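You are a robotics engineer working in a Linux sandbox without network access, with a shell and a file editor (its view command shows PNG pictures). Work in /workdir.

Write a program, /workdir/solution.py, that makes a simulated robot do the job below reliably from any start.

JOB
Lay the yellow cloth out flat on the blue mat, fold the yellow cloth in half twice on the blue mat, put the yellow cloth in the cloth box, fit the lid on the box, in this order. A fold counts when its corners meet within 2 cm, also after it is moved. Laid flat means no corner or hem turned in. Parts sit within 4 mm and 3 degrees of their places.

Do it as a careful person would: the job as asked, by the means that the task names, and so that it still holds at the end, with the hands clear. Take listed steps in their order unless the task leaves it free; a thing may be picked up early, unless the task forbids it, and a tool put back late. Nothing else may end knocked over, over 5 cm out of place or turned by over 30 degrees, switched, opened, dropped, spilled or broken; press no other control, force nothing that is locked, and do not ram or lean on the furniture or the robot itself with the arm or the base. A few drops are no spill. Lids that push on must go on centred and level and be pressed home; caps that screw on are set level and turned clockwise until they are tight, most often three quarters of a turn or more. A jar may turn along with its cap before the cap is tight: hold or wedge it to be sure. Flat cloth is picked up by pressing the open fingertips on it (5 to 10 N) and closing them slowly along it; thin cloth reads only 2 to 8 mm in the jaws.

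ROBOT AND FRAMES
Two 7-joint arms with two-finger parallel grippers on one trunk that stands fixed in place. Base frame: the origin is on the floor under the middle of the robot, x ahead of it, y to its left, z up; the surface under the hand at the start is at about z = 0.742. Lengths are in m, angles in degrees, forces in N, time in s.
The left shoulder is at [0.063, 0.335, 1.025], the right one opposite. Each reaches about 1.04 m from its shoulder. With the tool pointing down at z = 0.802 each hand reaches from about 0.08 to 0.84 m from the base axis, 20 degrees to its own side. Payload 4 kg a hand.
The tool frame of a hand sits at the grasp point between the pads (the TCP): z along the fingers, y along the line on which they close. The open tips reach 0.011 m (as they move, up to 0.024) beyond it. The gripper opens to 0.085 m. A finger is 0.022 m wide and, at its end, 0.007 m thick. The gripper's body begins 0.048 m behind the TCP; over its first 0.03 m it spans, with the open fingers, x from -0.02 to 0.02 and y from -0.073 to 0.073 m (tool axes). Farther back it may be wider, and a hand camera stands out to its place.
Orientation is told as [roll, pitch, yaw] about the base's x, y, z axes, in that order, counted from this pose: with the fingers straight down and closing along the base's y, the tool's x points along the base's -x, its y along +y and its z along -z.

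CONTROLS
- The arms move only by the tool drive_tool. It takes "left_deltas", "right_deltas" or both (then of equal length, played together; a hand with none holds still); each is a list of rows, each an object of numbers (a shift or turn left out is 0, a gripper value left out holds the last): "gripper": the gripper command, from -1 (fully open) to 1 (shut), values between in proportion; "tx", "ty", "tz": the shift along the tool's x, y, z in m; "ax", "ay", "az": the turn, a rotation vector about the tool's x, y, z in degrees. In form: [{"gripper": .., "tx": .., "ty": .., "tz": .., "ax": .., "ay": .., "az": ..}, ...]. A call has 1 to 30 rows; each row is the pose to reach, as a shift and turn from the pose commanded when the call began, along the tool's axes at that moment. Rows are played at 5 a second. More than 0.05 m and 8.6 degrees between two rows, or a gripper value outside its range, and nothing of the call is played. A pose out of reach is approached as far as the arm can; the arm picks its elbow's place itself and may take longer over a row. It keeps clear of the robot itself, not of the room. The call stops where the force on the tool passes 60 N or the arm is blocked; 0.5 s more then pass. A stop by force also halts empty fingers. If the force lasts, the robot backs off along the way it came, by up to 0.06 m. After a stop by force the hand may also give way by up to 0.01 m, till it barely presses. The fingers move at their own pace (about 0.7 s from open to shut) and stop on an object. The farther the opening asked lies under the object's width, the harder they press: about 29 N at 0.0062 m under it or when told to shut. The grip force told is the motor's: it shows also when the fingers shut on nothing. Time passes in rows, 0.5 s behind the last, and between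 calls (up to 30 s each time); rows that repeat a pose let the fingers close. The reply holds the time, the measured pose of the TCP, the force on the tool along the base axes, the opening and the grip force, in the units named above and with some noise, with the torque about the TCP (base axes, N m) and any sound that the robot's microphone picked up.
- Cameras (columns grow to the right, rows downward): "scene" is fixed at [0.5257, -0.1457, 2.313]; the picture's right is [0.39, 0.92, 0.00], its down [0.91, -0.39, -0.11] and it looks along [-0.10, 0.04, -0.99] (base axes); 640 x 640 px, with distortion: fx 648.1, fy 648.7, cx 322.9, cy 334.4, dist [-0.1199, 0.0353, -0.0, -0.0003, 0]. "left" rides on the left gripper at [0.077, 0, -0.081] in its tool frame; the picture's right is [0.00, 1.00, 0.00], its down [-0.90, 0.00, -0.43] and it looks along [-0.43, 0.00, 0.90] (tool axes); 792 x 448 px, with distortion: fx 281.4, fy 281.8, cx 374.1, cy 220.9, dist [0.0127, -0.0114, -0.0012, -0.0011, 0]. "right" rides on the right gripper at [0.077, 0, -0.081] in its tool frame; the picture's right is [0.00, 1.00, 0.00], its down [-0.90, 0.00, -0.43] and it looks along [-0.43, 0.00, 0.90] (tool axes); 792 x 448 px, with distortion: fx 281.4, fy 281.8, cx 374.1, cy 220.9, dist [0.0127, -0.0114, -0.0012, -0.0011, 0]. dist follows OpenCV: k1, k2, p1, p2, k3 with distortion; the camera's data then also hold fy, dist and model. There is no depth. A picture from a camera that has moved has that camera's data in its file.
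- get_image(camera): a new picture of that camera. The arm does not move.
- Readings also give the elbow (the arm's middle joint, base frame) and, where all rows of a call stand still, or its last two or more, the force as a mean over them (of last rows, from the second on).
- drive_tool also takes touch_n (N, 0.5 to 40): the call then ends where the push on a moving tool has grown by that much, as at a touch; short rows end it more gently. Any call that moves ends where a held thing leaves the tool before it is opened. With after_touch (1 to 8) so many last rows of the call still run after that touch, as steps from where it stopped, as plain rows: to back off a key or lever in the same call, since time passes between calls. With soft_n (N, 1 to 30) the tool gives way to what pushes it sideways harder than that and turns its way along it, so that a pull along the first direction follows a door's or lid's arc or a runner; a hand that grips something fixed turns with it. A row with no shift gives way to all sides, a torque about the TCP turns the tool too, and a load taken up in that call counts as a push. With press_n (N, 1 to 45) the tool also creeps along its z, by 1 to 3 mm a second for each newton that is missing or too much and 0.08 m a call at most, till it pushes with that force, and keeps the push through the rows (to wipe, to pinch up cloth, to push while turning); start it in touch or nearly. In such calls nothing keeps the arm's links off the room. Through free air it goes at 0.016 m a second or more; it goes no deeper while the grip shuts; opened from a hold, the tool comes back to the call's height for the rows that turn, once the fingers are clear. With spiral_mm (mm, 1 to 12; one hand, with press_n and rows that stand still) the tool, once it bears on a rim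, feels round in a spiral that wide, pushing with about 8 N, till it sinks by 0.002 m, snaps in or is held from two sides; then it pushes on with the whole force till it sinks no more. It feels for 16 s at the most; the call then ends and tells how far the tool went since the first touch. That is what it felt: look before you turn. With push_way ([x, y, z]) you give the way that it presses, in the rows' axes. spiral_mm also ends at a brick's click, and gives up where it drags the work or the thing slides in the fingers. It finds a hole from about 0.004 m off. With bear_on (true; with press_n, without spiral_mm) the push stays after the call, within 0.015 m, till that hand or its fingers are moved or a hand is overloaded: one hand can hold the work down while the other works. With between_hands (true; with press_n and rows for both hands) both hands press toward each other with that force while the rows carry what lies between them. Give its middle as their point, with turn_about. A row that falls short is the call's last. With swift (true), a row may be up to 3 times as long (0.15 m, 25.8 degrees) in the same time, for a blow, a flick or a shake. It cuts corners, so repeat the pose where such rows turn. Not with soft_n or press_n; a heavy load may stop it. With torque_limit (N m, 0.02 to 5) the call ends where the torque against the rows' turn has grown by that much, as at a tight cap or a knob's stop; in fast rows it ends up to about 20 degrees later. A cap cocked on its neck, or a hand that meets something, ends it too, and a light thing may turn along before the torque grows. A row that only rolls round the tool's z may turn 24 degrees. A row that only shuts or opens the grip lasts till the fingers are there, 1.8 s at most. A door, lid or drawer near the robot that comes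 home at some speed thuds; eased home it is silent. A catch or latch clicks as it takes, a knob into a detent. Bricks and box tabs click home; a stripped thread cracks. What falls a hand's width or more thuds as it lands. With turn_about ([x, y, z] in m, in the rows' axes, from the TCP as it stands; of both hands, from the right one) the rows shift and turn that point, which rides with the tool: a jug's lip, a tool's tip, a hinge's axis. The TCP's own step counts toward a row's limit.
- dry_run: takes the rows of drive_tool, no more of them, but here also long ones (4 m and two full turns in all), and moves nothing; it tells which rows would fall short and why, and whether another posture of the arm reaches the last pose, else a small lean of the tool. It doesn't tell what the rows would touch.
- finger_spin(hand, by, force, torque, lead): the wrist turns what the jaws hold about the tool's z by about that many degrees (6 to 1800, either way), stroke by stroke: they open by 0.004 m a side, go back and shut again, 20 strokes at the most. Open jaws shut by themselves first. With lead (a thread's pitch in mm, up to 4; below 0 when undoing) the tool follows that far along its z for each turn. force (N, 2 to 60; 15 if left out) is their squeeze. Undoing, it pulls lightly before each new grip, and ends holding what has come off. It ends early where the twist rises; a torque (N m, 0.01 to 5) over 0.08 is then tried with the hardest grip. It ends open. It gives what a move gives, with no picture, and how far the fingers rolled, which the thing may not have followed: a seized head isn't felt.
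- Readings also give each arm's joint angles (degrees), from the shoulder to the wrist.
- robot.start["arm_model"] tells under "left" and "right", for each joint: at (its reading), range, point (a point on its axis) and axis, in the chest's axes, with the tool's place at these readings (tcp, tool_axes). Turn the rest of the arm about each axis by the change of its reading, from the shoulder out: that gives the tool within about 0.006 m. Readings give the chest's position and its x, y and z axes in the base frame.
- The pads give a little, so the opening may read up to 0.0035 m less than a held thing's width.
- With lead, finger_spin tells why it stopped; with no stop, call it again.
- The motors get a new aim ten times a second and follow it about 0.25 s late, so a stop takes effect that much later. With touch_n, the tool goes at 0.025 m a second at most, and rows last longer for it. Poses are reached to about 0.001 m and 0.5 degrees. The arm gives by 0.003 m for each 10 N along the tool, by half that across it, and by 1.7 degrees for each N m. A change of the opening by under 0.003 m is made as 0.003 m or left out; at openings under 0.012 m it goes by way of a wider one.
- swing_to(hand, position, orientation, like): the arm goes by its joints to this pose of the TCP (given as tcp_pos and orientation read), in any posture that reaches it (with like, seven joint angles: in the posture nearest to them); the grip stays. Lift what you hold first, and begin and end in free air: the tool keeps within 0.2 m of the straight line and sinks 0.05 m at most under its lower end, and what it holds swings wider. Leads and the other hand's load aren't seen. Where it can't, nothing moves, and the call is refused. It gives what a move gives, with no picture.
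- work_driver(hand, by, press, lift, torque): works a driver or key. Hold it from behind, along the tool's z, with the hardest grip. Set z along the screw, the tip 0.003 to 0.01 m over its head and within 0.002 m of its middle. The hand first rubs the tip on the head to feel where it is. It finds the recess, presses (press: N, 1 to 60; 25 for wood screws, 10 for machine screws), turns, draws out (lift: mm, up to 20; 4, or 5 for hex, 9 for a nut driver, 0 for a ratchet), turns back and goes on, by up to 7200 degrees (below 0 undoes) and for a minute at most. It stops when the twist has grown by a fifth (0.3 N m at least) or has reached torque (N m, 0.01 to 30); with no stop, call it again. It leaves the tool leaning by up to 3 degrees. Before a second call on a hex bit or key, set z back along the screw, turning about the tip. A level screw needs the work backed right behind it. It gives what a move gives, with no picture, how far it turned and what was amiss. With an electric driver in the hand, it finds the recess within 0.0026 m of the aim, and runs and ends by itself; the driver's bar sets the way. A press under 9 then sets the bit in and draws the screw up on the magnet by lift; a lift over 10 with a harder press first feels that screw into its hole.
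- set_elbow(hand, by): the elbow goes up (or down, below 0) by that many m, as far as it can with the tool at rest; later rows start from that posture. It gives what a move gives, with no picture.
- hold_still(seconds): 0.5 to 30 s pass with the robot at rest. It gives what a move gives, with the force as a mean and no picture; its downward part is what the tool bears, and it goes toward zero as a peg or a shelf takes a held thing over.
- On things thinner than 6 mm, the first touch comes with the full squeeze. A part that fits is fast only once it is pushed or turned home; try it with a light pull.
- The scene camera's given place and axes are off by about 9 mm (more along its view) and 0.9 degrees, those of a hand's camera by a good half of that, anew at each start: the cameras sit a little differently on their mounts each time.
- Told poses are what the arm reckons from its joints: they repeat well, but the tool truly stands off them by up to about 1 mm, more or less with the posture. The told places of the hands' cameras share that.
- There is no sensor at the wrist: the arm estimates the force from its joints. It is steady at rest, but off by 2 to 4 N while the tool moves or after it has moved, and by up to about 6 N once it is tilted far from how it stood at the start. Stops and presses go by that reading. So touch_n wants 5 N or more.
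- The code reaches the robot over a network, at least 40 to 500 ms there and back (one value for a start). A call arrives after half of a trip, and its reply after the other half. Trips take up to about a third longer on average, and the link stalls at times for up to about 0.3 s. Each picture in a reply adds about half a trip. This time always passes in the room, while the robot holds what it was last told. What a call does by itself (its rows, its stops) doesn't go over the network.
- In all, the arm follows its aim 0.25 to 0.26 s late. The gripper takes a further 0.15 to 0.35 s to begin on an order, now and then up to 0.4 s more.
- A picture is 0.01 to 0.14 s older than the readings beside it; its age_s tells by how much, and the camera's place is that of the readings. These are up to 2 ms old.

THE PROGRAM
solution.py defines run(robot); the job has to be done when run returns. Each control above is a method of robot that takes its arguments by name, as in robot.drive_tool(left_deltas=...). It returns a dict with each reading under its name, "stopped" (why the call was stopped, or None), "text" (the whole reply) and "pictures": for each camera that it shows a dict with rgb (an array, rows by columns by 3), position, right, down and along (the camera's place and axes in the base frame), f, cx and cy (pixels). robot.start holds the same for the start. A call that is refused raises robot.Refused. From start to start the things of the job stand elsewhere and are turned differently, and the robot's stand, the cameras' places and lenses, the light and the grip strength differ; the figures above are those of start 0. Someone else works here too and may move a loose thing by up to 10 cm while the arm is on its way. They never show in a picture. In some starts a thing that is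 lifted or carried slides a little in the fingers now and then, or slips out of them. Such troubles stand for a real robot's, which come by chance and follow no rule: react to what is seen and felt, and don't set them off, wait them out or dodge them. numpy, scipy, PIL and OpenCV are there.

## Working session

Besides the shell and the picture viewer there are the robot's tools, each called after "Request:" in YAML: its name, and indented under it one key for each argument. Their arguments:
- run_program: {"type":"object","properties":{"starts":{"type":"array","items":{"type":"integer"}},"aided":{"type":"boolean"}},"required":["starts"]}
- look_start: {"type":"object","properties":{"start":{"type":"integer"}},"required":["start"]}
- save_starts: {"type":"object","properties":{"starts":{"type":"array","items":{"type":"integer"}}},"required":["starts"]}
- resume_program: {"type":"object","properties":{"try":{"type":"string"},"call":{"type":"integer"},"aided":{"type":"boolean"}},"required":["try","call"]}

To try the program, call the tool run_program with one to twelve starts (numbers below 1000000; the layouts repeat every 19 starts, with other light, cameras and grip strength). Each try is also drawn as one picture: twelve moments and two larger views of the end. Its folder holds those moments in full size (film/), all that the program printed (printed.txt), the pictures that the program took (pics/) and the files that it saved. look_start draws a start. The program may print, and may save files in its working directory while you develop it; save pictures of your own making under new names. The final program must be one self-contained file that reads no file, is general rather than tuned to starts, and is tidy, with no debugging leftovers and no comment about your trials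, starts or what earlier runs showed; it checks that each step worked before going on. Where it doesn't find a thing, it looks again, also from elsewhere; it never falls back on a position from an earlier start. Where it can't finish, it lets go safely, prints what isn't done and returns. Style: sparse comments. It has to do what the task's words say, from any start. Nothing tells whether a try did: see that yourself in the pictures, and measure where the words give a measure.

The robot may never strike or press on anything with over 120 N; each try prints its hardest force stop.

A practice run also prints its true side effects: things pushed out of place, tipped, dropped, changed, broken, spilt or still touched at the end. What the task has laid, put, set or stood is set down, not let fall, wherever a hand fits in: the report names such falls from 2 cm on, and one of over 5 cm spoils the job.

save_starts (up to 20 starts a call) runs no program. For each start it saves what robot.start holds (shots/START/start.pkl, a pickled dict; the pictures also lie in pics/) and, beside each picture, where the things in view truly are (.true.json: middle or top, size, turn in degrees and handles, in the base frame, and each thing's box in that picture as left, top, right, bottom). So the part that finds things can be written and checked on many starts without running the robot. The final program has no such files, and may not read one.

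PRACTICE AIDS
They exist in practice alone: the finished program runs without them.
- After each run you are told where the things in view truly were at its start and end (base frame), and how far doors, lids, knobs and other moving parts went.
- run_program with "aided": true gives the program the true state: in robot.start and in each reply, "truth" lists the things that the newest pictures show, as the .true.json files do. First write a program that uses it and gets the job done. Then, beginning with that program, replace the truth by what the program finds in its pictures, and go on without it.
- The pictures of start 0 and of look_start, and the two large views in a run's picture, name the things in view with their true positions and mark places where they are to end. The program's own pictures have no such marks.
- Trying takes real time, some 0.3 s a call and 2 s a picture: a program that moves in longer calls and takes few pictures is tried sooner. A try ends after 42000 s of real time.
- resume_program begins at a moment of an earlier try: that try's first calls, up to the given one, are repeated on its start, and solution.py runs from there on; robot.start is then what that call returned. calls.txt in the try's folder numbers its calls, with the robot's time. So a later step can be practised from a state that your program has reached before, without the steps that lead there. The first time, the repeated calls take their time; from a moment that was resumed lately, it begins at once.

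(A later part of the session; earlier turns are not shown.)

```bash
cd /workdir && ls src dev | head -150 && wc -l src/*.py && cat build.py && cat src/dbg.py
```

```text
dev:
arm.py
balls.py
c.sh
c_job_old.py
clear.py
corner.py
cv.py
e1.py
e2.py
e3.py
e4.py
e5.py
e6.py
ears.py
ed.py
ends.py
ev.sh
f1s.py
f2.py
f2s.py
f2t.py
f_fold_off16.py
fingers.py
flat.py
folds.py
fv.py
g.sh
g2.sh
geo.py
grabs.py
hems.py
k.sh
kin.py
knobs.py
l2.sh
lg.sh
lib0.py
maps.py
mock.py
mont.py
off.py
pg.py
pick.py
picks.py
plan.py
posture.py
qs.py
raw.py
seq.py
sides.py
sm.sh
snaps.py
src_v1
src_v2
src_v3
src_v4
src_v5
src_v6
src_v7
src_v8
src_v9
st.py
stages.py
strips.py
sv.sh
tips.py
tops.py
tops2.py
trails.py
x1.py
x10.py
x11.py
x12.py
x13.py
x14.py
x15.py
x16.py
x17.py
x18.py
x19.py
x2.py
x20.py
x21.py
x22.py
x23.py
x24.py
x25.py
x26.py
x27.py
x28.py
x29.py
x3.py
x30.py
x31.py
x32.py
x33.py
x34.py
x35.py
x36.py
x37.py
x38.py
x39.py
x4.py
x40.py
x41.py
x42.py
x43.py
x44.py
x45.py
x46.py
x47.py
x48.py
x49.py
x5.py
x6.py
x7.py
x8.py
x9.py
x9_m3.py
zoom.py

src:
a_base.py
b_shape.py
c_job.py
d_cloth.py
dbg.py
e_spread.py
f_fold.py
g_lid.py
z_run.py
  545 src/a_base.py
  131 src/b_shape.py
  118 src/c_job.py
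  198 src/d_cloth.py
   92 src/dbg.py
  175 src/e_spread.py
  180 src/f_fold.py
  152 src/g_lid.py
   48 src/z_run.py
 1639 total
import sys, re, glob, json, pickle
final = '--final' in sys.argv
mains = [a for a in sys.argv[1:] if not a.startswith('--')]
parts = sorted(glob.glob('/workdir/src/[a-z]_*.py'))
parts += mains
text = ''.join(open(p).read() for p in parts)
if final:
    text = ''.join(l for l in text.splitlines(True) if '#DBG' not in l)
else:
    extra = open('/workdir/src/dbg.py').read()
    for a in sys.argv:
        if a.startswith('--resume='):
            run, call = a[9:].split(':'); call = int(call)
            st = json.load(open(f'/workdir/runs/{run}/state.json'))
            if 'origin' not in st: st = st[str(max([int(k) for k in st if int(k) <= call + 2] or [min(map(int, st))]))]
            am = pickle.load(open('/workdir/shots/%d/start.pkl' % (int(run.split('start')[1]) % 19), 'rb'))['arm_model']
            st.update(call=call, arm_model={h: {'point': [list(map(float, p)) for p in am[h]['point']]} for h in ('left', 'right')})
            extra += 'RESUME = ' + repr(st) + '\n'
    text = text.replace('\nclass Trouble(', extra + '\nclass Trouble(', 1)
compile(text, 'solution.py', 'exec')
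open('/workdir/solution.py', 'w').write(text)
print(len(text.splitlines()), 'lines')

import sys as _sys, contextlib as _cl, time as _time, json as _json, traceback as _tb
_log = open("log.txt", "w")
_T = {}
_N = [0]
_LIMIT = [330]
def dbg(*a):
    print(*[np.round(x, 4).tolist() if isinstance(x, (np.ndarray, float)) else x for x in a], file=_log, flush=True)
@_cl.contextmanager
def suppress(*kinds):
    try: yield
    except kinds as e: dbg("TROUBLE (suppressed)", e)
def dbg_note(reply):
    for t in reply.get("truth") or []:
        _T[t["name"] + (" top" if "top" in t and t["name"] != "blue mat" else "")] = t
def dbg_move(arms, track, options):
    r = arms.reply
    for h in track:
        dbg(f"    #{_N[0]} t={r['clock']:.1f} {h[0]}", arms.tip(h), "err %.4f" % norm(arms.measured(h)[0] - arms.aim[h][0]), "yaw %.0f" % arms.at[h][3],
            "F", np.round(arms.force(h), 1), "w", r[h + "_grip_width"], r[h + "_grasp_force"], "q", np.round(r[h + "_joint angles"]).astype(int).tolist(), (r["stopped"] or "")[:110])
    extra = [l for l in r["text"].split("\n") if "sound" in l or "reach" in l or "heard" in l]
    if extra: dbg("    !!", extra)
def dbg_truth(frame, what="yellow cloth"):
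    t = _T.get(what)
    if t is None: return None
    if what == "yellow cloth":
        k = frame.from_base(np.array(t["own_corners"]))
        dbg("  TRUE cloth", np.round(k, 3), "open", t["lies_open"], "top %.3f" % (t["top_z"] - TABLE_Z), "gaps", [int(1000 * d) for d in sorted(norm(k[i] - k[j]) for i in range(4) for j in range(i)) if d < 0.12]); return k
    c = frame.from_base(np.array(t.get("centre", t.get("top"))))
    dbg("  TRUE", what, c, "yaw %.1f" % wrap(t["yaw"] - bearing(frame.axes[:, 0]), 90), "tilt", t.get("tilt")); return c
class DbgRobot:
    def __init__(self, robot):
        self._r, self.start, self.Refused = robot, robot.start, robot.Refused
        dbg_note(robot.start)
    def __getattr__(self, name):
        def call(**kw):
            _N[0] += 1
            if _N[0] > _LIMIT[0]: raise RuntimeError("call limit")
            rep = getattr(self._r, name)(**kw); dbg_note(rep); return rep
        return call
def dbg_map(name, job, views, marks=(), lines=(), low=(-0.3, -0.3), high=(0.26, 0.36)):
    if name == "boxed": low, high = (-0.3, -0.68), (0.26, -0.02)
    g = Grid(low, high, 0.001); ims = []
    for v in views:
        rgb, clear = v.sample(at_height(g.xy, 0)); im = np.ascontiguousarray((rgb * np.where(clear, 1, 0.5)[..., None])[..., ::-1].astype(np.uint8))
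        px = lambda p: tuple(int(round(x)) for x in ((np.asarray(p)[:2] - g.low) / g.cell)[::-1])
        for l in lines: cv2.polylines(im, [np.array([px(p) for p in l])], True, (0, 0, 255), 1)
        for i, m in enumerate(marks): cv2.circle(im, px(m), 5, (0, 0, 255) if i == 0 else (255, 0, 255), 1)
        ims.append(im)
    cv2.imwrite(f"m{_N[0]:03d}_{name}.jpg", np.hstack(ims), [1, 92])
_S = {}
def dbg_state(job):
    sl = lambda x: [x.centre.tolist(), x.yaw]
    _S[_N[0]] = dict(origin=job.frame.origin.tolist(), axes=job.frame.axes.tolist(), mounts={k: v.tolist() for k, v in job.mounts.items()},
                     lid=sl(job.lid), box=sl(job.box), held={h: float(x) for h, x in job.held.items()})
    _json.dump(_S, open("state.json", "w"))
def dbg_resume(robot):
    """A job as it stood in an earlier try (RESUME is put in by build.py)."""
    robot = DbgRobot(robot); _N[0] = RESUME["call"]
    start = dict(robot.start)
    if "left_tcp_pos" not in start: start = dict(robot._r.hold_still(seconds=0.5)); _N[0] += 1
    start["arm_model"] = RESUME["arm_model"]; robot.start = start
    job = Job(robot)
    job.frame.origin, job.frame.axes = np.array(RESUME["origin"]), np.array(RESUME["axes"])
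    for k, v in RESUME["mounts"].items(): job.mounts[k][:] = v
    job.lid = Slab(*RESUME.get("lid", [LID_PARK, 0]), LID, LID_HEIGHT, LID_HEIGHT)
    job.box = Slab(*RESUME.get("box", [[-0.046, -0.344], 0]), BOX, 0.002, BOX_HEIGHT)
    job.held = dict(RESUME.get("held", {}))
    for h in HANDS:
        job.arms.at[h][3] = 130 * SIDE[h]
        if job.arms.width(h) < 0.01: job.arms.at[h][6] = 0
    job.arms.adopt()
    return job
def dbg_shape(job, shape, name, marks=None):
    cs = shape.corners(); dbg_state(job)
    r = shape.rectangle()
    dbg(f"[{_N[0]}]", name, "cover %.3f" % shape.cover, "rect %.3fx%.3f yaw %.0f misfit %.3f" % (*r.size, r.yaw, shape.misfit(r)), "corners", [(np.round(c.xy, 3).tolist(), round(bearing(c.inward)), round(c.score, 2)) for c in cs])
    dbg_truth(job.frame)
    dbg_map(name, job, shape.views, marks if marks is not None else [c.xy for c in cs], [shape.outline])
def snap(job, name, hands=("right",)):
    for h in hands:
        v = job.look(h); cv2.imwrite(f"r{_N[0]:03d}_{name}_{h[0]}.jpg", v.rgb[..., ::-1].astype(np.uint8), [1, 92])
    dbg_state(job); t = _T.get("yellow cloth")
    if t is None: return
    k = job.frame.from_base(np.array(t["own_corners"])) @ turn_z(_A[0])
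    dbg("--", _N[0], name, " ".join("(%d %d %d)" % tuple(np.round(p * 1000)) for p in k), "top %d" % (1000 * (t["top_z"] - TABLE_Z)), "gaps", [int(1000 * d) for d in sorted(norm(k[i] - k[j]) for i in range(4) for j in range(i)) if d < 0.12])
_A = [23]
def tr(job, name):
    dbg_state(job); t = _T.get("yellow cloth")
    if t is None: return
    k = job.frame.from_base(np.array(t["own_corners"])) @ turn_z(_A[0])
    dbg("--", _N[0], name, " ".join("(%d %d %d)" % tuple(np.round(p * 1000)) for p in k), "top %d" % (1000 * (t["top_z"] - TABLE_Z)), "gaps", [int(1000 * d) for d in sorted(norm(k[i] - k[j]) for i in range(4) for j in range(i)) if d < 0.12][-2:])
```

```bash
cd /workdir && cat src/f_*.py
```

```text
    # ------------------------------------------------------------ folding

    def edge_under(self, hand, xy, out, length=CLOTH):
        """The middle of a straight edge, as it is seen from close by."""
        shape, axes = Shape([self.look(hand)]), np.array([out, across(out)])
        local = (shape.outline - xy) @ axes.T
        beside = local[abs(local[:, 0] + 0.035) < 0.025, 1]
        parts = local[(abs(local) < [0.025, 0.04]).all(1), 0], beside[abs(beside - length / 2) < 0.025], beside[abs(beside + length / 2) < 0.025]
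        dbg_map("edge", self, shape.views, [xy], [shape.outline]); dbg("edge", hand, [round(float(np.median(p)), 4) if len(p) else None for p in parts])  #DBG
        if min(map(len, parts)) < 6:
            raise Trouble("the cloth is no longer where it was seen")
        hem, one_end, other_end = map(np.median, parts)
        return xy + np.array([hem + shape.grid.cell / 2, (one_end + other_end) / 2]) @ axes

    def pinch_ridge(self):
        """Pinch up a ridge from one hand to the other."""
        empty, at = HANDS, self.arms.at
        inward = {h: unit(at[OTHER[h]][:2] - at[h][:2]) for h in HANDS}
        for press in (0.0022, 0.0026, 0.003):
            empty = self.pinch_here(empty, press, inward=inward)
            if not empty:
                snap(self, "pinch")  #DBG
                return
            self.move(**{h: [spot(z=0.035), spot(grip=PINCH)] for h in empty})
        raise Trouble("the cloth could not be pinched")

    def fold(self, centre, way, path, lean=0, veer=0):
        """Lift the ridge till both halves hang from it, and lay them down together along way.

        On the way down the right hand leans ahead and the ridge veers, by so many degrees."""
        start, (end, low) = dict(self.arms.at), path[-1]
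        span = start["left"][:2] - start["right"][:2]

        def at(ahead, z, grip=0):
            turn = wrap(bearing(across(way)) - bearing(span), 360) + np.interp(ahead, (path[1][0], end), (0, veer))
            axes = turn_z(turn)[:2, :2]
            leans = {"left": 0, "right": lean * way * np.interp(ahead - end, (-0.2, -0.035, 0.008, 0.027), (0, 1, 1, 0))}
            return {h: spot(centre + ahead * way + SIDE[h] * axes @ span / 2, z, s[3] + turn, grip, axes @ s[4:6] + leans[h])
                    for h, s in start.items()}

        self.move_pair([{h: spot(z=z) for h in HANDS} for z in (0.14, 0.15, 0.16, 0.17, 0.185, 0.185)], 0.015)
        tr(self, "up")  #DBG
        self.move_pair([at(path[0][0], 0.19)] * 5, 0.02)
        tr(self, "hang")  #DBG
        self.move_pair([at(*point) for point in path], 0.015)
        tr(self, "down")  #DBG
        self.held = {}
        self.move_pair([at(end + 0.012, low + lean / 8000, 0.03), at(end + 0.027, low, 0.06), at(end + 0.05, low, 0.06), at(end + 0.05, 0.07, 0.06)], 0.01)

    def fold_once(self, slab):
        """Halve the cloth and leave it askew, so that the arms pass each other at the second fold."""
        outs = {h: heading(slab.yaw + 90 * SIDE[h]) for h in HANDS}
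        edges = {h: slab.centre + out * slab.size[1] / 2 for h, out in outs.items()}
        self.travel({h: spot(edges[h] - FROM_HEM * outs[h], 0.09, slab.yaw + 90 * SIDE[h], PINCH, (0, 0)) for h in HANDS})
        self.move(**{h: spot(self.edge_under(h, edges[h], outs[h]) - FROM_HEM * outs[h], 0.04) for h in HANDS})
        self.pinch_ridge()
        centre = np.array([max(-0.04, self.frame.from_base([0.43, 0, 0])[0]), self.middle + 0.01])
        askew = np.clip(self.bearing_from_shoulder("left", centre + [0.02, 0.14]) + 40, 10, 35)
        _A[0] = askew  #DBG
        self.fold(centre, heading(askew), FIRST_LAY)

    @staticmethod
    def strips(view, xy, inward):
        """The open edge near xy, and how wide a strip of the lower layer shows in its right, middle and left part."""
        edges, depths, shadow = hem_shadows(view, xy - 0.15 * across(inward), xy + 0.15 * across(inward), inward, 0.001)
        if abs(np.median(edges) - 0.01) > 0.02:
            raise Trouble("the cloth is no longer where it was seen")
        shadow = shadow * (depths < 0.0225)
        strips = depths[np.arange(len(depths)), shadow.argmax(1)] * (shadow.max(1) > 0.04)
        dbg("STRIP", np.round(edges[::14] * 1000).astype(int), np.round(np.median(strips.reshape(3, -1), 1) * 1000, 1), "".join("%x" % min(15, round(s * 1000)) if s else "." for s in strips))  #DBG
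        return xy + np.median(edges) * inward, np.median(strips.reshape(3, -1), 1)

    def draw_back(self, hem, out, aside, strokes):
        """Hands pin the crease with one finger and draw the upper layer toward it with the other.

        Between fingers so close together the lower layer does not buckle along."""
        places = {h: spot(hem + 0.1435 * out + aside * SIDE[h] * across(out), 0.05, bearing(out) + 90 * SIDE[h], 0.034, (0, 0)) for h in strokes}
        self.travel({"right": spot(hem - 0.02 * out), **places}, 0.05)
        self.touch(strokes)
        dbg("STROKES", {h[0]: round(float(s) * 1000, 1) for h, s in strokes.items()})  #DBG
        self.slide_fingers({h: 0.034 - (max(s + 0.0007, 0.0036) if s > 0.0008 else 0) for h, s in strokes.items()}, 0.002, out)

    def bare_strip(self, hem, out):
        """Draw the upper layer back till a strip of the lower one shows, widest in the middle. Returns the open edge and that width."""
        for _ in range(9):
            self.travel({"right": spot(hem + 0.02 * out, 0.05, bearing(out), PINCH, -14 * out), "left": spot()}, 0.05)
            view = self.look("right")
            hem, (right, middle, left) = self.strips(view, hem, out)
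            tr(self, "drag")  #DBG
            if max(left, right) < STRIP + 0.003 and (min(left, right) == 0 or abs(left - right) > 0.004):
                wanted = max(0.0045, left, right)
                self.draw_back(hem, out, 0.118, {h: wanted - (s or min(middle - 0.004, 0)) for h, s in (("left", left), ("right", right))})
            elif middle < STRIP - 0.0017:
                self.draw_back(hem, out, 0, {"left": STRIP - middle})
            elif hem_length(view, hem, out) < CLOTH - 0.0105:
                raise Misfolded("a corner is tucked under")
            else:
                dbg("HEMLEN %.0f" % (1000 * hem_length(view, hem, out)))  #DBG
                return hem, middle
        raise Misfolded("the lower layer does not show")

    def fold_again(self, slab):
        """Fold across the first crease. At the open edge a strip of the lower layer is bared and pinched; the upper layer rides on it."""
        out = heading(slab.yaw)
        _A[0] = slab.yaw  #DBG
        hem, strip = self.bare_strip(slab.centre - out * slab.size[0] / 2, out)
        crease, depth = hem + CLOTH / 2 * out, min(strip - 0.0017, 0.006)
        self.travel({"left": spot(crease - FROM_HEM * out, 0.08, slab.yaw + 180, PINCH, 4 * out)}, 0.05)
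        hem, crease = self.edge_under("right", hem, -out), self.edge_under("left", crease, out)
        self.move(0.025, left=spot(crease - FROM_HEM * out, 0.025), right=spot(hem + (depth - FINGER / 2) * out, 0.016, tilt=2 * out))
        self.pinch_ridge()
        self.fold((hem + crease) / 2 - 0.01 * (out + across(out)), -across(out), SECOND_LAY, 40, -6)

    def stagger(self, slab):
        """At the near and the left side of the folded cloth's open corner: how far the top layer lies short, and how deep the outline is notched."""
        corner = Corner(slab.corners()[1], heading(slab.yaw - 45), 1.0)
        self.park("left")
        self.travel({"right": spot(corner.xy + 0.035 * corner.inward, 0.075, slab.yaw - 45, OPEN, (0, 0))})
        view, steps, notches = self.look("right"), [], []
        tip = (Shape([view], 0.005).square_corner(corner) or corner).xy
        for along, inward in permutations([heading(slab.yaw), heading(slab.yaw - 90)]):
            edges, depths, shadow = hem_shadows(view, tip, tip + 0.11 * along, inward, 0.005)
            hems = (depths * (shadow > 0.035) * (depths < 0.045)).max(1)[1:]
            steps.append(np.clip(hems[:3].max(), *np.sort(hems)[-3] + [0, 0.005]))
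            notches.append(edges[0] - edges[1:5].min())
        tr(self, "top"); dbg("STAGGER", np.round(np.array(steps) * 1000), np.round(np.array(notches) * 1000))  #DBG
        return np.array(steps), np.array(notches)

    def even_up(self, slab, side, step):
        """Pin the lower layers where they show at this side, and draw the top layer toward the pinning finger."""
        out, width = heading(slab.yaw + 90 + 90 * side), max(0.03, step + 0.01)
        xy = slab.corners()[1] + 0.04 * heading(slab.yaw - 90 * side) - (0.007 + width / 2) * out
        self.travel({"right": spot(xy, 0.07, slab.yaw - 180 + 90 * side, width, 3 * out)}, 0.07)
        self.touch(["right"])
        self.slide_fingers({"right": width - (step - 0.005)}, 0.002, out)
        self.move(0.02, right=spot(z=0.06))

    def layers_meet(self, slab):
        """Whether the corners of the folded cloth meet, once a top layer that lies short is drawn up to the others."""
        for strokes_left in (3, 2, 1, 0):
            steps, notches = self.stagger(slab)
            if not strokes_left or not 0.0125 < steps.max() < 0.035 or abs(self.box.distance(slab.corners()[1])) < 0.018:
                return norm(np.maximum(steps, notches)) < 0.018
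            self.even_up(slab, steps.argmax(), steps.max())

    def stow(self, slab):
        """Stand the second crease up between the fingers and draw the cloth over the rim, so that its layers never hang apart."""
        body = heading(slab.yaw + 90)
        edge = slab.centre - body * slab.size[1] / 2
        self.measure_box()
        self.travel({"right": spot(edge + 0.03 * body, 0.09, slab.yaw - 180, PINCH, (0, 0))})
        seen = Shape([self.look("right")]).hem_near(edge)
        if norm(seen.xy - edge) > 0.008:
            raise Trouble("the cloth is no longer where it was seen")
        self.move(0.03, right=spot(seen.xy - 0.0015 * body, 0.03, grip=0.0385, tilt=-3.3 * body))
        self.move(0.004, right=[spot(z=0.001), spot(), spot(seen.xy + 0.0085 * body), spot()])
        if self.pinch_here(["right"], 0.003, body):
            raise Trouble("the cloth could not be pinched")
        snap(self, "gather")  #DBG
        box, body = self.box, heading(self.box.yaw + 90)
        for path in (((0.19, 0.035),), ((0.15, 0.085), (0.06, 0.085), (-0.025, 0.06), (-0.075, 0.02))):
            self.move(0.015, right=[spot(z=0.035)] + [spot(box.centre + way * body, z, box.yaw - 180, None, (0, 0)) for way, z in path])
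            self.check_holds()
            tr(self, "drawn")  #DBG
        self.release(0.03)
        tr(self, "released")  #DBG
        _A[0] = 0  #DBG

    def cloth_in_box(self):
        """Whether the cloth lies in the box, still folded."""
        self.measure_box()
        try:
            shape = Shape([self.look("right")], 0.007)
        except Trouble:
            return False
        dbg_shape(self, shape, "boxed")  #DBG
        slab = shape.rectangle()
        return (self.box.distance(shape.outline).max() < 0 and abs(slab.size - CLOTH / 2).max() < 0.018 and shape.misfit(slab) < 0.027
                and self.layers_meet(slab))
```

```bash
cd /workdir && cat src/a_base.py
```

```text
"""Lay the cloth flat, fold it twice, put it in its box and fit the lid.

Places are in the mat's frame: origin at its middle, x away from the robot, y to the left,
z the height over the mat. A hand's place is that of its closed fingertips.
"""
import re
from collections import namedtuple
from contextlib import suppress
from itertools import permutations, product

import cv2
import numpy as np
from scipy.optimize import least_squares
from scipy.spatial.transform import Rotation

HANDS = ("left", "right")
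SIDE = {"left": 1, "right": -1}
OTHER = {"left": "right", "right": "left"}

TABLE_Z = 0.742
MAT = (0.487, 1.02)
TABLE_EDGE = -MAT[0] / 2
CLOTH = 0.355
BOX, BOX_HEIGHT = 0.25, 0.045
LID, LID_HEIGHT, LID_PLUG = 0.254, 0.010, 0.006
SIGN_X, SIGN_TOP = 0.195, 0.38

TIP, FINGER = 0.025, 0.022
WRIST = 0.335
UPPER_ARM, FOREARM = 0.421, 0.314
OPEN = 0.085
DOWN = np.diag([-1.0, 1.0, -1.0])

# Balls that cover wrist, knuckles and camera: x, y, z in the tool's frame, and radius.
HULL = np.array([(0, 0, z, 0.046) for z in (-0.1, -0.15, -0.2, -0.25, -0.3)] + [(0, y, -0.06, 0.024) for y in (-0.05, 0, 0.05)]
                + [(0.082, y, -0.095, 0.023) for y in (-0.022, 0, 0.022)])


class Trouble(Exception):
    """A step did not work; it may be tried again."""


class Slipped(Trouble):
    """Something has left the fingers."""


class Misfolded(Trouble):
    """The fold is no good; the cloth has to be laid flat again."""


def heading(degrees):
    return np.array([np.cos(np.radians(degrees)), np.sin(np.radians(degrees))])


def bearing(v):
    return np.degrees(np.arctan2(v[1], v[0]))


def norm(v):
    return np.linalg.norm(v, axis=-1)


def unit(v):
    return v / np.maximum(norm(v), 1e-9)[..., None]


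def across(v):
    return np.stack([-v[..., 1], v[..., 0]], -1)


def wrap(angle, period):
    return (angle + period / 2) % period - period / 2


def turn_z(degrees):
    return Rotation.from_euler("z", degrees, degrees=True).as_matrix()


def at_height(xy, z):
    xy = np.asarray(xy, float)
    return np.concatenate([xy, np.broadcast_to(np.asarray(z, float)[..., None], xy.shape[:-1] + (1,))], -1)


class Frame:
    """The mat's frame within the base frame; it lies far ahead until the mat is found."""

    def __init__(self):
        self.origin, self.axes = np.array([1.0, 0.0, TABLE_Z]), np.eye(3)

    def shift(self, centre, yaw):
        self.origin, self.axes = self.to_base(at_height(centre, 0)), self.axes @ turn_z(yaw)

    def to_base(self, points):
        return self.origin + np.asarray(points) @ self.axes.T

    def from_base(self, points):
        return (np.asarray(points) - self.origin) @ self.axes


# ---------------------------------------------------------------- moving

def spot(xy=None, z=None, yaw=None, grip=None, tilt=None):
    """A waypoint; what is left out stays. tilt: degrees that the wrist leans toward x and y."""
    nan = np.nan
    return np.array([*((nan, nan) if xy is None else xy[:2]), nan if z is None else z, nan if yaw is None else yaw,
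                     *((nan, nan) if tilt is None else tilt), nan if grip is None else grip], float)


def finger_shortfall(width):
    """How much less far the tips reach at this opening than when shut."""
    return np.interp(width, [0, 0.02, 0.03, 0.04, 0.06, OPEN], [0, 0.0002, 0.0007, 0.0016, 0.005, 0.013])


class Arms:
    def __init__(self, robot, frame):
        self.robot, self.frame, self.reply = robot, frame, robot.start
        chest = np.array(robot.start["chest position"])
        self.shoulder = {h: chest + robot.start["arm_model"][h]["point"][1] for h in HANDS}
        self.aim, self.at = {}, {}
        self.adopt()

    def measured(self, hand):
        turn = Rotation.from_euler("xyz", self.reply[hand + "_orientation"], degrees=True).as_matrix()
        return np.array(self.reply[hand + "_tcp_pos"], float), turn @ DOWN

    def tip(self, hand):
        position, axes = self.measured(hand)
        return self.frame.from_base(position + TIP * axes[:, 2])

    def width(self, hand):
        return self.reply[hand + "_grip_width"]

    def squeeze(self, hand):
        return self.reply[hand + "_grasp_force"]

    def force(self, hand):
        return np.array(self.reply[hand + "_force"]) @ self.frame.axes

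    def adopt(self, hands=HANDS):
        """Take the measured poses as the commanded ones."""
        for h in hands:
            self.aim[h] = self.measured(h)
            turn = self.frame.axes.T @ self.aim[h][1] @ DOWN
            lean = np.degrees(np.arccos(np.clip(turn[2, 2], -1, 1))) * unit(turn[:2, 2])
            yaw = bearing((self.leaning(lean).T @ turn)[:, 0])
            near, grip = (self.at[h][3], self.at[h][6]) if h in self.at else (0.0, self.width(h))
            self.at[h] = spot(self.tip(h), self.tip(h)[2], near + wrap(yaw - near, 360), grip, lean)

    @staticmethod
    def leaning(tilt):
        return Rotation.from_rotvec([-tilt[1], tilt[0], 0], degrees=True).as_matrix()

    def reaches(self, hand, tip, axes):
        """Whether the arm takes this pose, clear of the sign behind the mat."""
        foot, up = self.frame.from_base(tip), -axes[:, 2] @ self.frame.axes
        if foot[2] < SIGN_TOP and foot[0] + up[0] * max(0.08, 0.3 - foot[2]) > SIGN_X - 0.063:
            return False
        arm = tip - WRIST * axes[:, 2] - self.shoulder[hand]
        length = norm(arm)
        if length > 0.72:
            return False
        at_wrist = np.arccos(np.clip((length ** 2 + FOREARM ** 2 - UPPER_ARM ** 2) / (2 * length * FOREARM), -1, 1))
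        return np.degrees(np.arccos(arm @ axes[:, 2] / length) - at_wrist) < 102

    def has_room(self, hand, tip, axes):
        """Whether the wrist is far enough from the shoulder for the elbow."""
        arm = tip - WRIST * axes[:, 2] - self.shoulder[hand]
        return norm(arm) > 0.265 and norm(arm - [0, 0, UPPER_ARM]) > 0.36

    def takes(self, hand, xy, yaw, tilt):
        """Whether the hand can stand on the mat like this."""
        pose = self.frame.to_base(at_height(xy, 0.01)), self.frame.axes @ self.leaning(tilt) @ turn_z(yaw) @ DOWN
        return self.reaches(hand, *pose) and self.has_room(hand, *pose)

    def solve(self, hand, s):
        """The TCP's pose for a waypoint, with as much more lean as the arm needs."""
        tip = self.frame.to_base(s[:3])

        def axes(lean):
            return self.frame.axes @ self.leaning(s[4:6] + lean) @ turn_z(s[3]) @ DOWN

        if self.has_room(hand, tip, axes(0)):
            fits, way = self.reaches, unit(self.frame.from_base(self.shoulder[hand])[:2] - s[:2])
        else:
            fits, way = self.has_room, heading(0)
        low, high = 0.0, 0.0 if fits(hand, tip, axes(0)) else 70.0
        while high - low > 0.1:
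            middle = (low + high) / 2
            low, high = (low, middle) if fits(hand, tip, axes(middle * way)) else (middle, high)
        return tip - TIP * axes(high * way)[:, 2], axes(high * way)

    def level_tilt(self, hand, xy, yaw, most=16):
        """The least lean that reaches xy and keeps both fingertips on the mat, or None."""
        tilts = (lean * heading(yaw) for lean in sorted(range(-most, most + 1, 2), key=abs))
        return next((tilt for tilt in tilts if self.takes(hand, xy, yaw, 0.95 * tilt)), None)

    def hand_gap(self, spots):
        left, right = (position + HULL[:, :3] @ axes.T for position, axes in (self.solve(h, spots[h]) for h in HANDS))
        return (norm(left[:, None] - right) - HULL[:, 3, None] - HULL[:, 3]).min()

    def clearance(self, spots):
        """Roughly, the room left between the two hands and forearms."""
        wrists = {h: position - (WRIST - TIP) * axes[:, 2] for h in HANDS for position, axes in [self.solve(h, spots[h])]}
        passing = min(norm((np.linspace(wrists[h], self.shoulder[h], 30)[:18] - wrists[OTHER[h]])[:, :2]).min() for h in HANDS)
        return min(self.hand_gap(spots) - 0.008, passing - 0.095)

    def keep_apart(self, row, room):
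        """The row, its hands leaning away from each other as far as this much room takes."""
        both = {**self.at, **row}
        way = unit(both["left"][:2] - both["right"][:2])
        for lean in range(0, 32, 2):
            leaning = {h: s + spot((0, 0), 0, 0, 0, SIDE[h] * lean * way) for h, s in row.items()}
            if self.hand_gap({**both, **leaning}) > room:
                if lean: dbg("LEAN", lean)  #DBG
                return leaning
        raise Trouble("the hands would meet")

    def rows_through(self, waypoints, step):
        rows = [self.at]
        for waypoint in waypoints:
            last = rows[-1]
            end = {h: np.where(np.isnan(s), last[h], s) for h, s in waypoint.items()}
            count = max(self.row_count(h, last[h], end[h], step) for h in end)
            rows += [{h: (1 - u) * last[h] + u * end[h] for h in end} for u in np.linspace(0, 1, count + 1)[1:]]
        return rows[1:]

    def move(self, paths, step=0.045, **options):
        """Lead hands through their waypoints together. Returns whether a touch ended the move."""
        paths = {h: [p] if isinstance(p, np.ndarray) else list(p) for h, p in paths.items()}
        waypoints = [{h: p[min(k, len(p) - 1)] for h, p in paths.items()} for k in range(max(map(len, paths.values())))]
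        room = min(0.006, self.hand_gap(self.at) - 0.001)
        rows = self.rows_through([self.keep_apart(row, room) for row in self.rows_through(waypoints, step)], step)
        while rows:
            stopped, played = self.play({h: [row[h] for row in rows[:30]] for h in paths}, options), 30
            if stopped and "touch_n" in options and "as was asked" in stopped:
                return True
            if stopped and "left the tool" in stopped and any(h + " hand" in stopped and self.at[h][6] > 0.04 for h in paths):
                played = int(re.search(r"row (\d+)", stopped)[1]) - 1
            elif stopped:
                raise (Slipped if "left the tool" in stopped else Trouble)(stopped)
            rows = rows[played:]
        return False

    def row_count(self, hand, a, b, step):
        count = max(1, int(np.ceil(max(norm(b[:3] - a[:3]) / step, norm(b[3:6] - a[3:6]) / 7.5) - 1e-6)))
        while count < 200:
            poses = [self.solve(hand, s) for s in np.linspace(a, b, count + 1)]
            if all(norm(q[0] - p[0]) < 0.047 and np.trace(p[1].T @ q[1]) > 1 + 2 * np.cos(np.radians(7.8))
                   for p, q in zip(poses, poses[1:])):
                break
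            count += 1 + count // 8
        return count

    @staticmethod
    def next_pose(last, wanted):
        """The wanted pose, turned no farther from the last than a row allows."""
        turn = Rotation.from_matrix(last[1].T @ wanted[1]).as_rotvec(degrees=True)
        axes = last[1] @ Rotation.from_rotvec(unit(turn) * min(norm(turn), 8.3), degrees=True).as_matrix()
        return wanted[0] + TIP * (wanted[1] - axes)[:, 2], axes

    def play(self, track, options):
        """Drive the rows of one call. Returns why it stopped, or None."""
        rows, ends = {}, {}
        for h, spots in track.items():
            position, axes = self.aim[h]
            rows[h + "_deltas"] = []
            ends[h] = self.aim[h]
            for s in spots:
                ends[h] = self.next_pose(ends[h], self.solve(h, s))
                delta = [*(axes.T @ (ends[h][0] - position)),
                         *Rotation.from_matrix(axes.T @ ends[h][1]).as_rotvec(degrees=True),
                         np.clip(1 - 2 * s[6] / OPEN, -1, 1)]
                rows[h + "_deltas"].append(dict(zip(("tx", "ty", "tz", "ax", "ay", "az", "gripper"), map(float, delta))))
        try:
            self.reply = self.robot.drive_tool(**rows, **options)
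        except self.robot.Refused as refusal:
            return str(refusal)
        stopped = self.reply["stopped"]
        for h, spots in track.items():
            self.aim[h], self.at[h] = ends[h], spots[-1].copy()
        dbg_move(self, track, options)  #DBG
        short = [h for h in track if norm(self.measured(h)[0] - ends[h][0]) > 0.015]
        if stopped or short:
            self.adopt(track)
            return stopped or f"the {short[0]} hand fell short"
        for h in track:
            if self.at[h][2] > 0.04 and norm(self.force(h)) < 5 and norm(self.measured(h)[0] - ends[h][0]) > 0.0015:
                self.aim[h] = (self.measured(h)[0], ends[h][1])
        return None

    def wait(self, seconds):
        self.reply = self.robot.hold_still(seconds=seconds)

    def feel_round(self, hand):
        """Press lightly and feel in a spiral for the place where the held thing sinks in."""
        self.reply = self.robot.drive_tool(**{hand + "_deltas": [{"tz": 0.0}] * 3}, press_n=9, spiral_mm=5)
        self.adopt([hand])
        dbg("spiral", self.reply["text"][:300])  #DBG

    def swing_home(self, hand):
        """Bring the arm into a posture with its elbow out and room to turn the wrist."""
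        side = SIDE[hand]
        position = self.shoulder[hand] + [0.32, -0.02 * side, 0.04]
        self.reply = self.robot.swing_to(hand=hand, position=[float(v) for v in position],
                                         orientation=[0, 0, 30 * side], like=[-38, 14, -50, 98, 11, 73, 130])
        self.at[hand][3] = 30 * side
        self.adopt([hand])

    def awkward(self, hand):
        _, lift, twist, *_ = self.reply[hand + "_joint angles"]
        return lift < 5 or not -85 < twist < -20


# ---------------------------------------------------------------- seeing

def yellowness(rgb):
    return (np.minimum(rgb[..., 0], rgb[..., 1]) - rgb[..., 2]) / (rgb.sum(-1) + 45)


def blueness(rgb):
    return np.minimum(rgb[..., 2] - rgb[..., 0], 2.5 * (rgb[..., 2] - rgb[..., 1])) / (rgb.sum(-1) + 45)


def greenness(rgb):
    return (rgb[..., 1] - np.maximum(rgb[..., 0], rgb[..., 2])) / (rgb.sum(-1) + 45)


def paleness(rgb):
    return rgb.min(-1) / (rgb.max(-1) + 40)


class View:
    """A picture with its camera. mount: the camera's error (shift, turn), in its own axes."""

    def __init__(self, picture, frame, mount, hand=None):
        self.rgb = np.asarray(picture["rgb"], np.float32)
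        self.frame, self.mount, self.hand = frame, mount, hand
        self.told = np.array(picture["position"]), np.array([picture[k] for k in ("right", "down", "along")])
        self.focal = np.array([picture["f"], picture.get("fy", picture["f"])])
        self.centre = np.array([picture["cx"], picture["cy"]])
        self.dist = np.array(picture.get("dist", np.zeros(5)), float)
        self.clear = np.ones(self.rgb.shape[:2], np.float32)
        if hand:
            self.mask_fingers()

    def mask_fingers(self):
        rgb = cv2.blur(self.rgb, (3, 3))
        dark = (rgb.max(-1) < 125) & (blueness(rgb) < 0.1) & (yellowness(rgb) < 0.12) & (greenness(rgb) < 0.1)
        dark[:int(self.centre[1] + 0.1 * self.focal[1])] = False
        self.clear[cv2.dilate(cv2.morphologyEx(dark.astype(np.uint8), cv2.MORPH_OPEN, np.ones((7, 7))), np.ones((7, 7))) > 0] = 0

    def pose(self):
        position, axes = self.told
        return (self.frame.from_base(position + self.mount[:3] @ axes),
                Rotation.from_rotvec(self.mount[3:]).as_matrix() @ axes @ self.frame.axes)

    def project(self, points):
        position, axes = self.pose()
        c = (np.asarray(points) - position) @ axes.T
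        depth = np.maximum(c[..., 2], 1e-3)
        x, y = c[..., 0] / depth, c[..., 1] / depth
        k1, k2, p1, p2, k3 = self.dist
        r2 = x * x + y * y
        gain = 1 + r2 * (k1 + r2 * (k2 + r2 * k3))
        pixels = np.stack([x * gain + 2 * p1 * x * y + p2 * (r2 + 2 * x * x),
                           y * gain + p1 * (r2 + 2 * y * y) + 2 * p2 * x * y], -1) * self.focal + self.centre
        return np.where((r2 < 2.8)[..., None], pixels, -99.0)

    def sample(self, points):
        """Colours at a 2D array of places, and whether each is in plain sight."""
        pixels = self.project(points).astype(np.float32)
        return (cv2.remap(self.rgb, pixels, None, cv2.INTER_LINEAR, borderMode=cv2.BORDER_REPLICATE),
                cv2.remap(self.clear, pixels, None, cv2.INTER_LINEAR) > 0.99)

    def sight(self, points):
        """Lines of sight to places, in the camera's axes."""
        position, axes = self.pose()
        return (points - position) @ axes.T

    def land(self, sights, z):
        position, axes = self.pose()
        rays = sights @ axes
        return position[:2] + rays[..., :2] * ((z - position[2]) / rays[..., 2])[..., None]


class Grid:
    """Square cells on a level plane; rows run along x, columns along y."""

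    def __init__(self, low, high, cell):
        self.low, self.cell = np.array(low, float), cell
        self.xy = np.stack(np.meshgrid(*[np.arange(a, b, cell) for a, b in zip(low, high)], indexing="ij"), -1)

    def place(self, row_column):
        return self.low + np.asarray(row_column) * self.cell

    def share(self, views, test, z=0.0):
        """For each cell, the share of the views that see it in which it passes the test; NaN if unseen."""
        hits, seen = 0.0, 0.0
        for view in views:
            rgb, clear = view.sample(at_height(self.xy, z))
            hits, seen = hits + (test(rgb) & clear), seen + clear
        return np.where(seen > 0, hits / np.maximum(seen, 1), np.nan)


class Slab:
    """A level rectangle with upright sides from foot to top."""

    def __init__(self, centre, yaw, size, foot, top):
        self.centre, self.yaw, self.size = np.array(centre, float), float(yaw), np.ones(2) * size
        self.foot, self.top = foot, top

    def sides(self):
        for k in range(4):
            yield heading(self.yaw + 90 * k), self.size[k % 2] / 2, self.size[1 - k % 2] / 2

    def corners(self):
        return np.array([self.centre + out * reach + across(out) * half for out, reach, half in self.sides()])

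    def distance(self, xy):
        """How far places lie outside the rim; below zero inside."""
        return np.max([(xy - self.centre) @ out - reach for out, reach, _ in self.sides()], 0)


def best_rectangle(grid, share, size, yaws, allowed=True):
    """Centre, yaw and score of the rectangle that best covers the share and ends where it ends."""
    signed = np.nan_to_num(2 * share - 1).astype(np.float32)
    radius = int((np.hypot(*size) / 2 + 0.04) / grid.cell)
    offsets = np.stack(np.mgrid[-radius:radius + 1, -radius:radius + 1], -1) * grid.cell
    best = (None, 0.0, -1.0)
    for yaw in yaws:
        beyond = np.maximum(abs(offsets @ heading(yaw)) - size[0] / 2, abs(offsets @ heading(yaw + 90)) - size[1] / 2)
        inside, ring = (beyond < 0) & (beyond > -0.03), (beyond > 0) & (beyond < 0.03)
        kernel = (inside / inside.sum() - ring / ring.sum()) / 4 + (beyond < 0) / (beyond < 0).sum() / 2
        score = np.where(allowed, cv2.filter2D(signed, -1, kernel.astype(np.float32), borderType=cv2.BORDER_CONSTANT), -1)
        peak = np.unravel_index(np.argmax(score), score.shape)
        if score[peak] > best[2]:
            best = (grid.place(peak), yaw, float(score[peak]))
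    return best


def outline_marks(views, slab, tone, step, span):
    """Where each view shows the slab's outline: (view, side, height, lines of sight)."""
    marks = []
    offsets = np.linspace(-span - 0.004, span + 0.004, int((span + 0.004) / 0.00025) + 1)
    for view in views:
        eye = view.pose()[0]
        for k, (out, reach, half) in enumerate(slab.sides()):
            z = slab.foot if (eye[:2] - slab.centre) @ out > reach else slab.top
            line = slab.centre + out * reach + np.linspace(0.02 - half, half - 0.02, 24)[:, None] * across(out)
            rgb, clear = view.sample(at_height(line[:, None] + offsets[:, None] * out, z))
            level = tone(rgb)
            drop = level[:, :-16] - level[:, 16:]
            found = []
            for i, j in enumerate(drop.argmax(1)):
                if drop[i, j] > step and clear[i, j:j + 17].all():
                    slope = np.maximum(-np.diff(level[i, j:j + 17]), 0) ** 2
                    found.append(line[i] + out * (slope @ (offsets[j:j + 16] + 0.00025) / slope.sum()))
            if len(found) >= 4:
                marks.append((view, k, z, view.sight(at_height(found, z))))
    return marks


def outline_gaps(marks, slab):
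    sides = list(slab.sides())
    return np.concatenate([(view.land(sights, z) - slab.centre) @ sides[k][0] - sides[k][1] for view, k, z, sights in marks])


def fit_slabs(jobs, mounts=()):
    """Fit slabs to their outlines, and with them the given camera mounts.

    jobs: (slab, views, tone, step). Returns for each the share of its marks that lie on the outline."""
    slabs = [job[0] for job in jobs]
    sizes = [s.size.copy() for s in slabs]
    quality = [0.0] * len(jobs)
    for span in (0.02, 0.008, 0.004):
        marks = [outline_marks(views, slab, tone, step, span) for slab, views, tone, step in jobs]
        if any(len({m[1] for m in found}) < 3 for found in marks):
            return [0.0] * len(jobs)

        def residuals(v):
            priors = []
            for i, slab in enumerate(slabs):
                slab.centre, slab.yaw, slab.size = v[4 * i:4 * i + 2] / 1000, v[4 * i + 2], sizes[i] + v[4 * i + 3] / 1000
                priors.append(v[4 * i + 3])
            for i, mount in enumerate(mounts):
                mount[:] = v[4 * len(slabs) + 6 * i:][:6] / 1000
                priors += list(mount / ([0.005] * 3 + [0.01] * 3))
            return np.concatenate([outline_gaps(m, s) / 0.001 for m, s in zip(marks, slabs)] + [priors])

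        start = np.concatenate([[*s.centre * 1000, s.yaw, 0] for s in slabs] + [m * 1000 for m in mounts])
        residuals(least_squares(residuals, start, loss="soft_l1" if span > 0.01 else "cauchy", max_nfev=40).x)
        quality = [float(np.mean(abs(outline_gaps(m, s)) < 0.002)) * min(1.0, sum(len(x[3]) for x in m) / 50)
                   for m, s in zip(marks, slabs)]
    return quality


def whiteness(rgb):
    return rgb.min(-1) / 255


def is_pale(rgb):
    return paleness(rgb) > 0.55


def is_green(rgb):
    return greenness(rgb) > 0.1


def disc(radius, hole=0):
    """A kernel that averages over a disc or a ring; its radii are in cells."""
    distance = norm(np.stack(np.mgrid[-radius:radius + 1, -radius:radius + 1], -1))
    kernel = np.float32((distance < radius) & (distance >= hole))
    return kernel / kernel.sum()


def locate_mat(views):
    grid = Grid((-1.0, -0.9), (0.15, 0.9), 0.008)
    centre, yaw, score = best_rectangle(grid, grid.share(views, lambda c: blueness(c) > 0.1), MAT, range(-20, 21))
    return Slab(centre, yaw, MAT, 0, 0) if score > 0.1 else None


def locate_lid(views):
    grid = Grid((-0.36, -0.66), (0.36, 0.7), 0.005)
    green = np.nan_to_num(grid.share(views, is_green, 0.025)) > 0.45
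    centre, yaw, score = best_rectangle(grid, grid.share(views, is_pale, LID_HEIGHT), (LID, LID), range(-45, 45, 3),
                                        cv2.dilate(green.astype(np.uint8), np.ones((7, 7))) > 0)
    return Slab(centre, yaw, LID, LID_HEIGHT, LID_HEIGHT) if score > 0.5 else None


def locate_knob(view):
    grid = Grid((-0.36, -0.64), (0.28, 0.64), 0.003)
    green, pale = (np.nan_to_num(grid.share([view], test, 0.03)).astype(np.float32) for test in (is_green, is_pale))
    score = cv2.filter2D(green, -1, disc(8)) * (cv2.filter2D(pale, -1, disc(25, 16), borderType=cv2.BORDER_CONSTANT) > 0.8)
    return grid.place(np.unravel_index(np.argmax(score), score.shape)) if score.max() > 0.25 else None


def locate_box(views, lid):
    grid = Grid((-0.36, -0.66), (0.36, 0.66), 0.005)
    allowed = (abs(grid.xy[..., 0]) < 0.2) & (abs(grid.xy[..., 1]) < 0.5) & (norm(grid.xy - lid.centre) > 0.18)
    share = grid.share(views, lambda c: is_pale(c) | (yellowness(c) > 0.12), BOX_HEIGHT * 0.7)
    pale = np.nan_to_num(grid.share(views, is_pale, BOX_HEIGHT * 0.7))
    allowed &= cv2.blur(pale, (48, 48)) > 0.3
    centre, yaw, score = best_rectangle(grid, share, (BOX, BOX), range(-45, 45, 3), allowed)
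    return Slab(centre, yaw, BOX, 0.002, BOX_HEIGHT) if score > 0.45 else None
```

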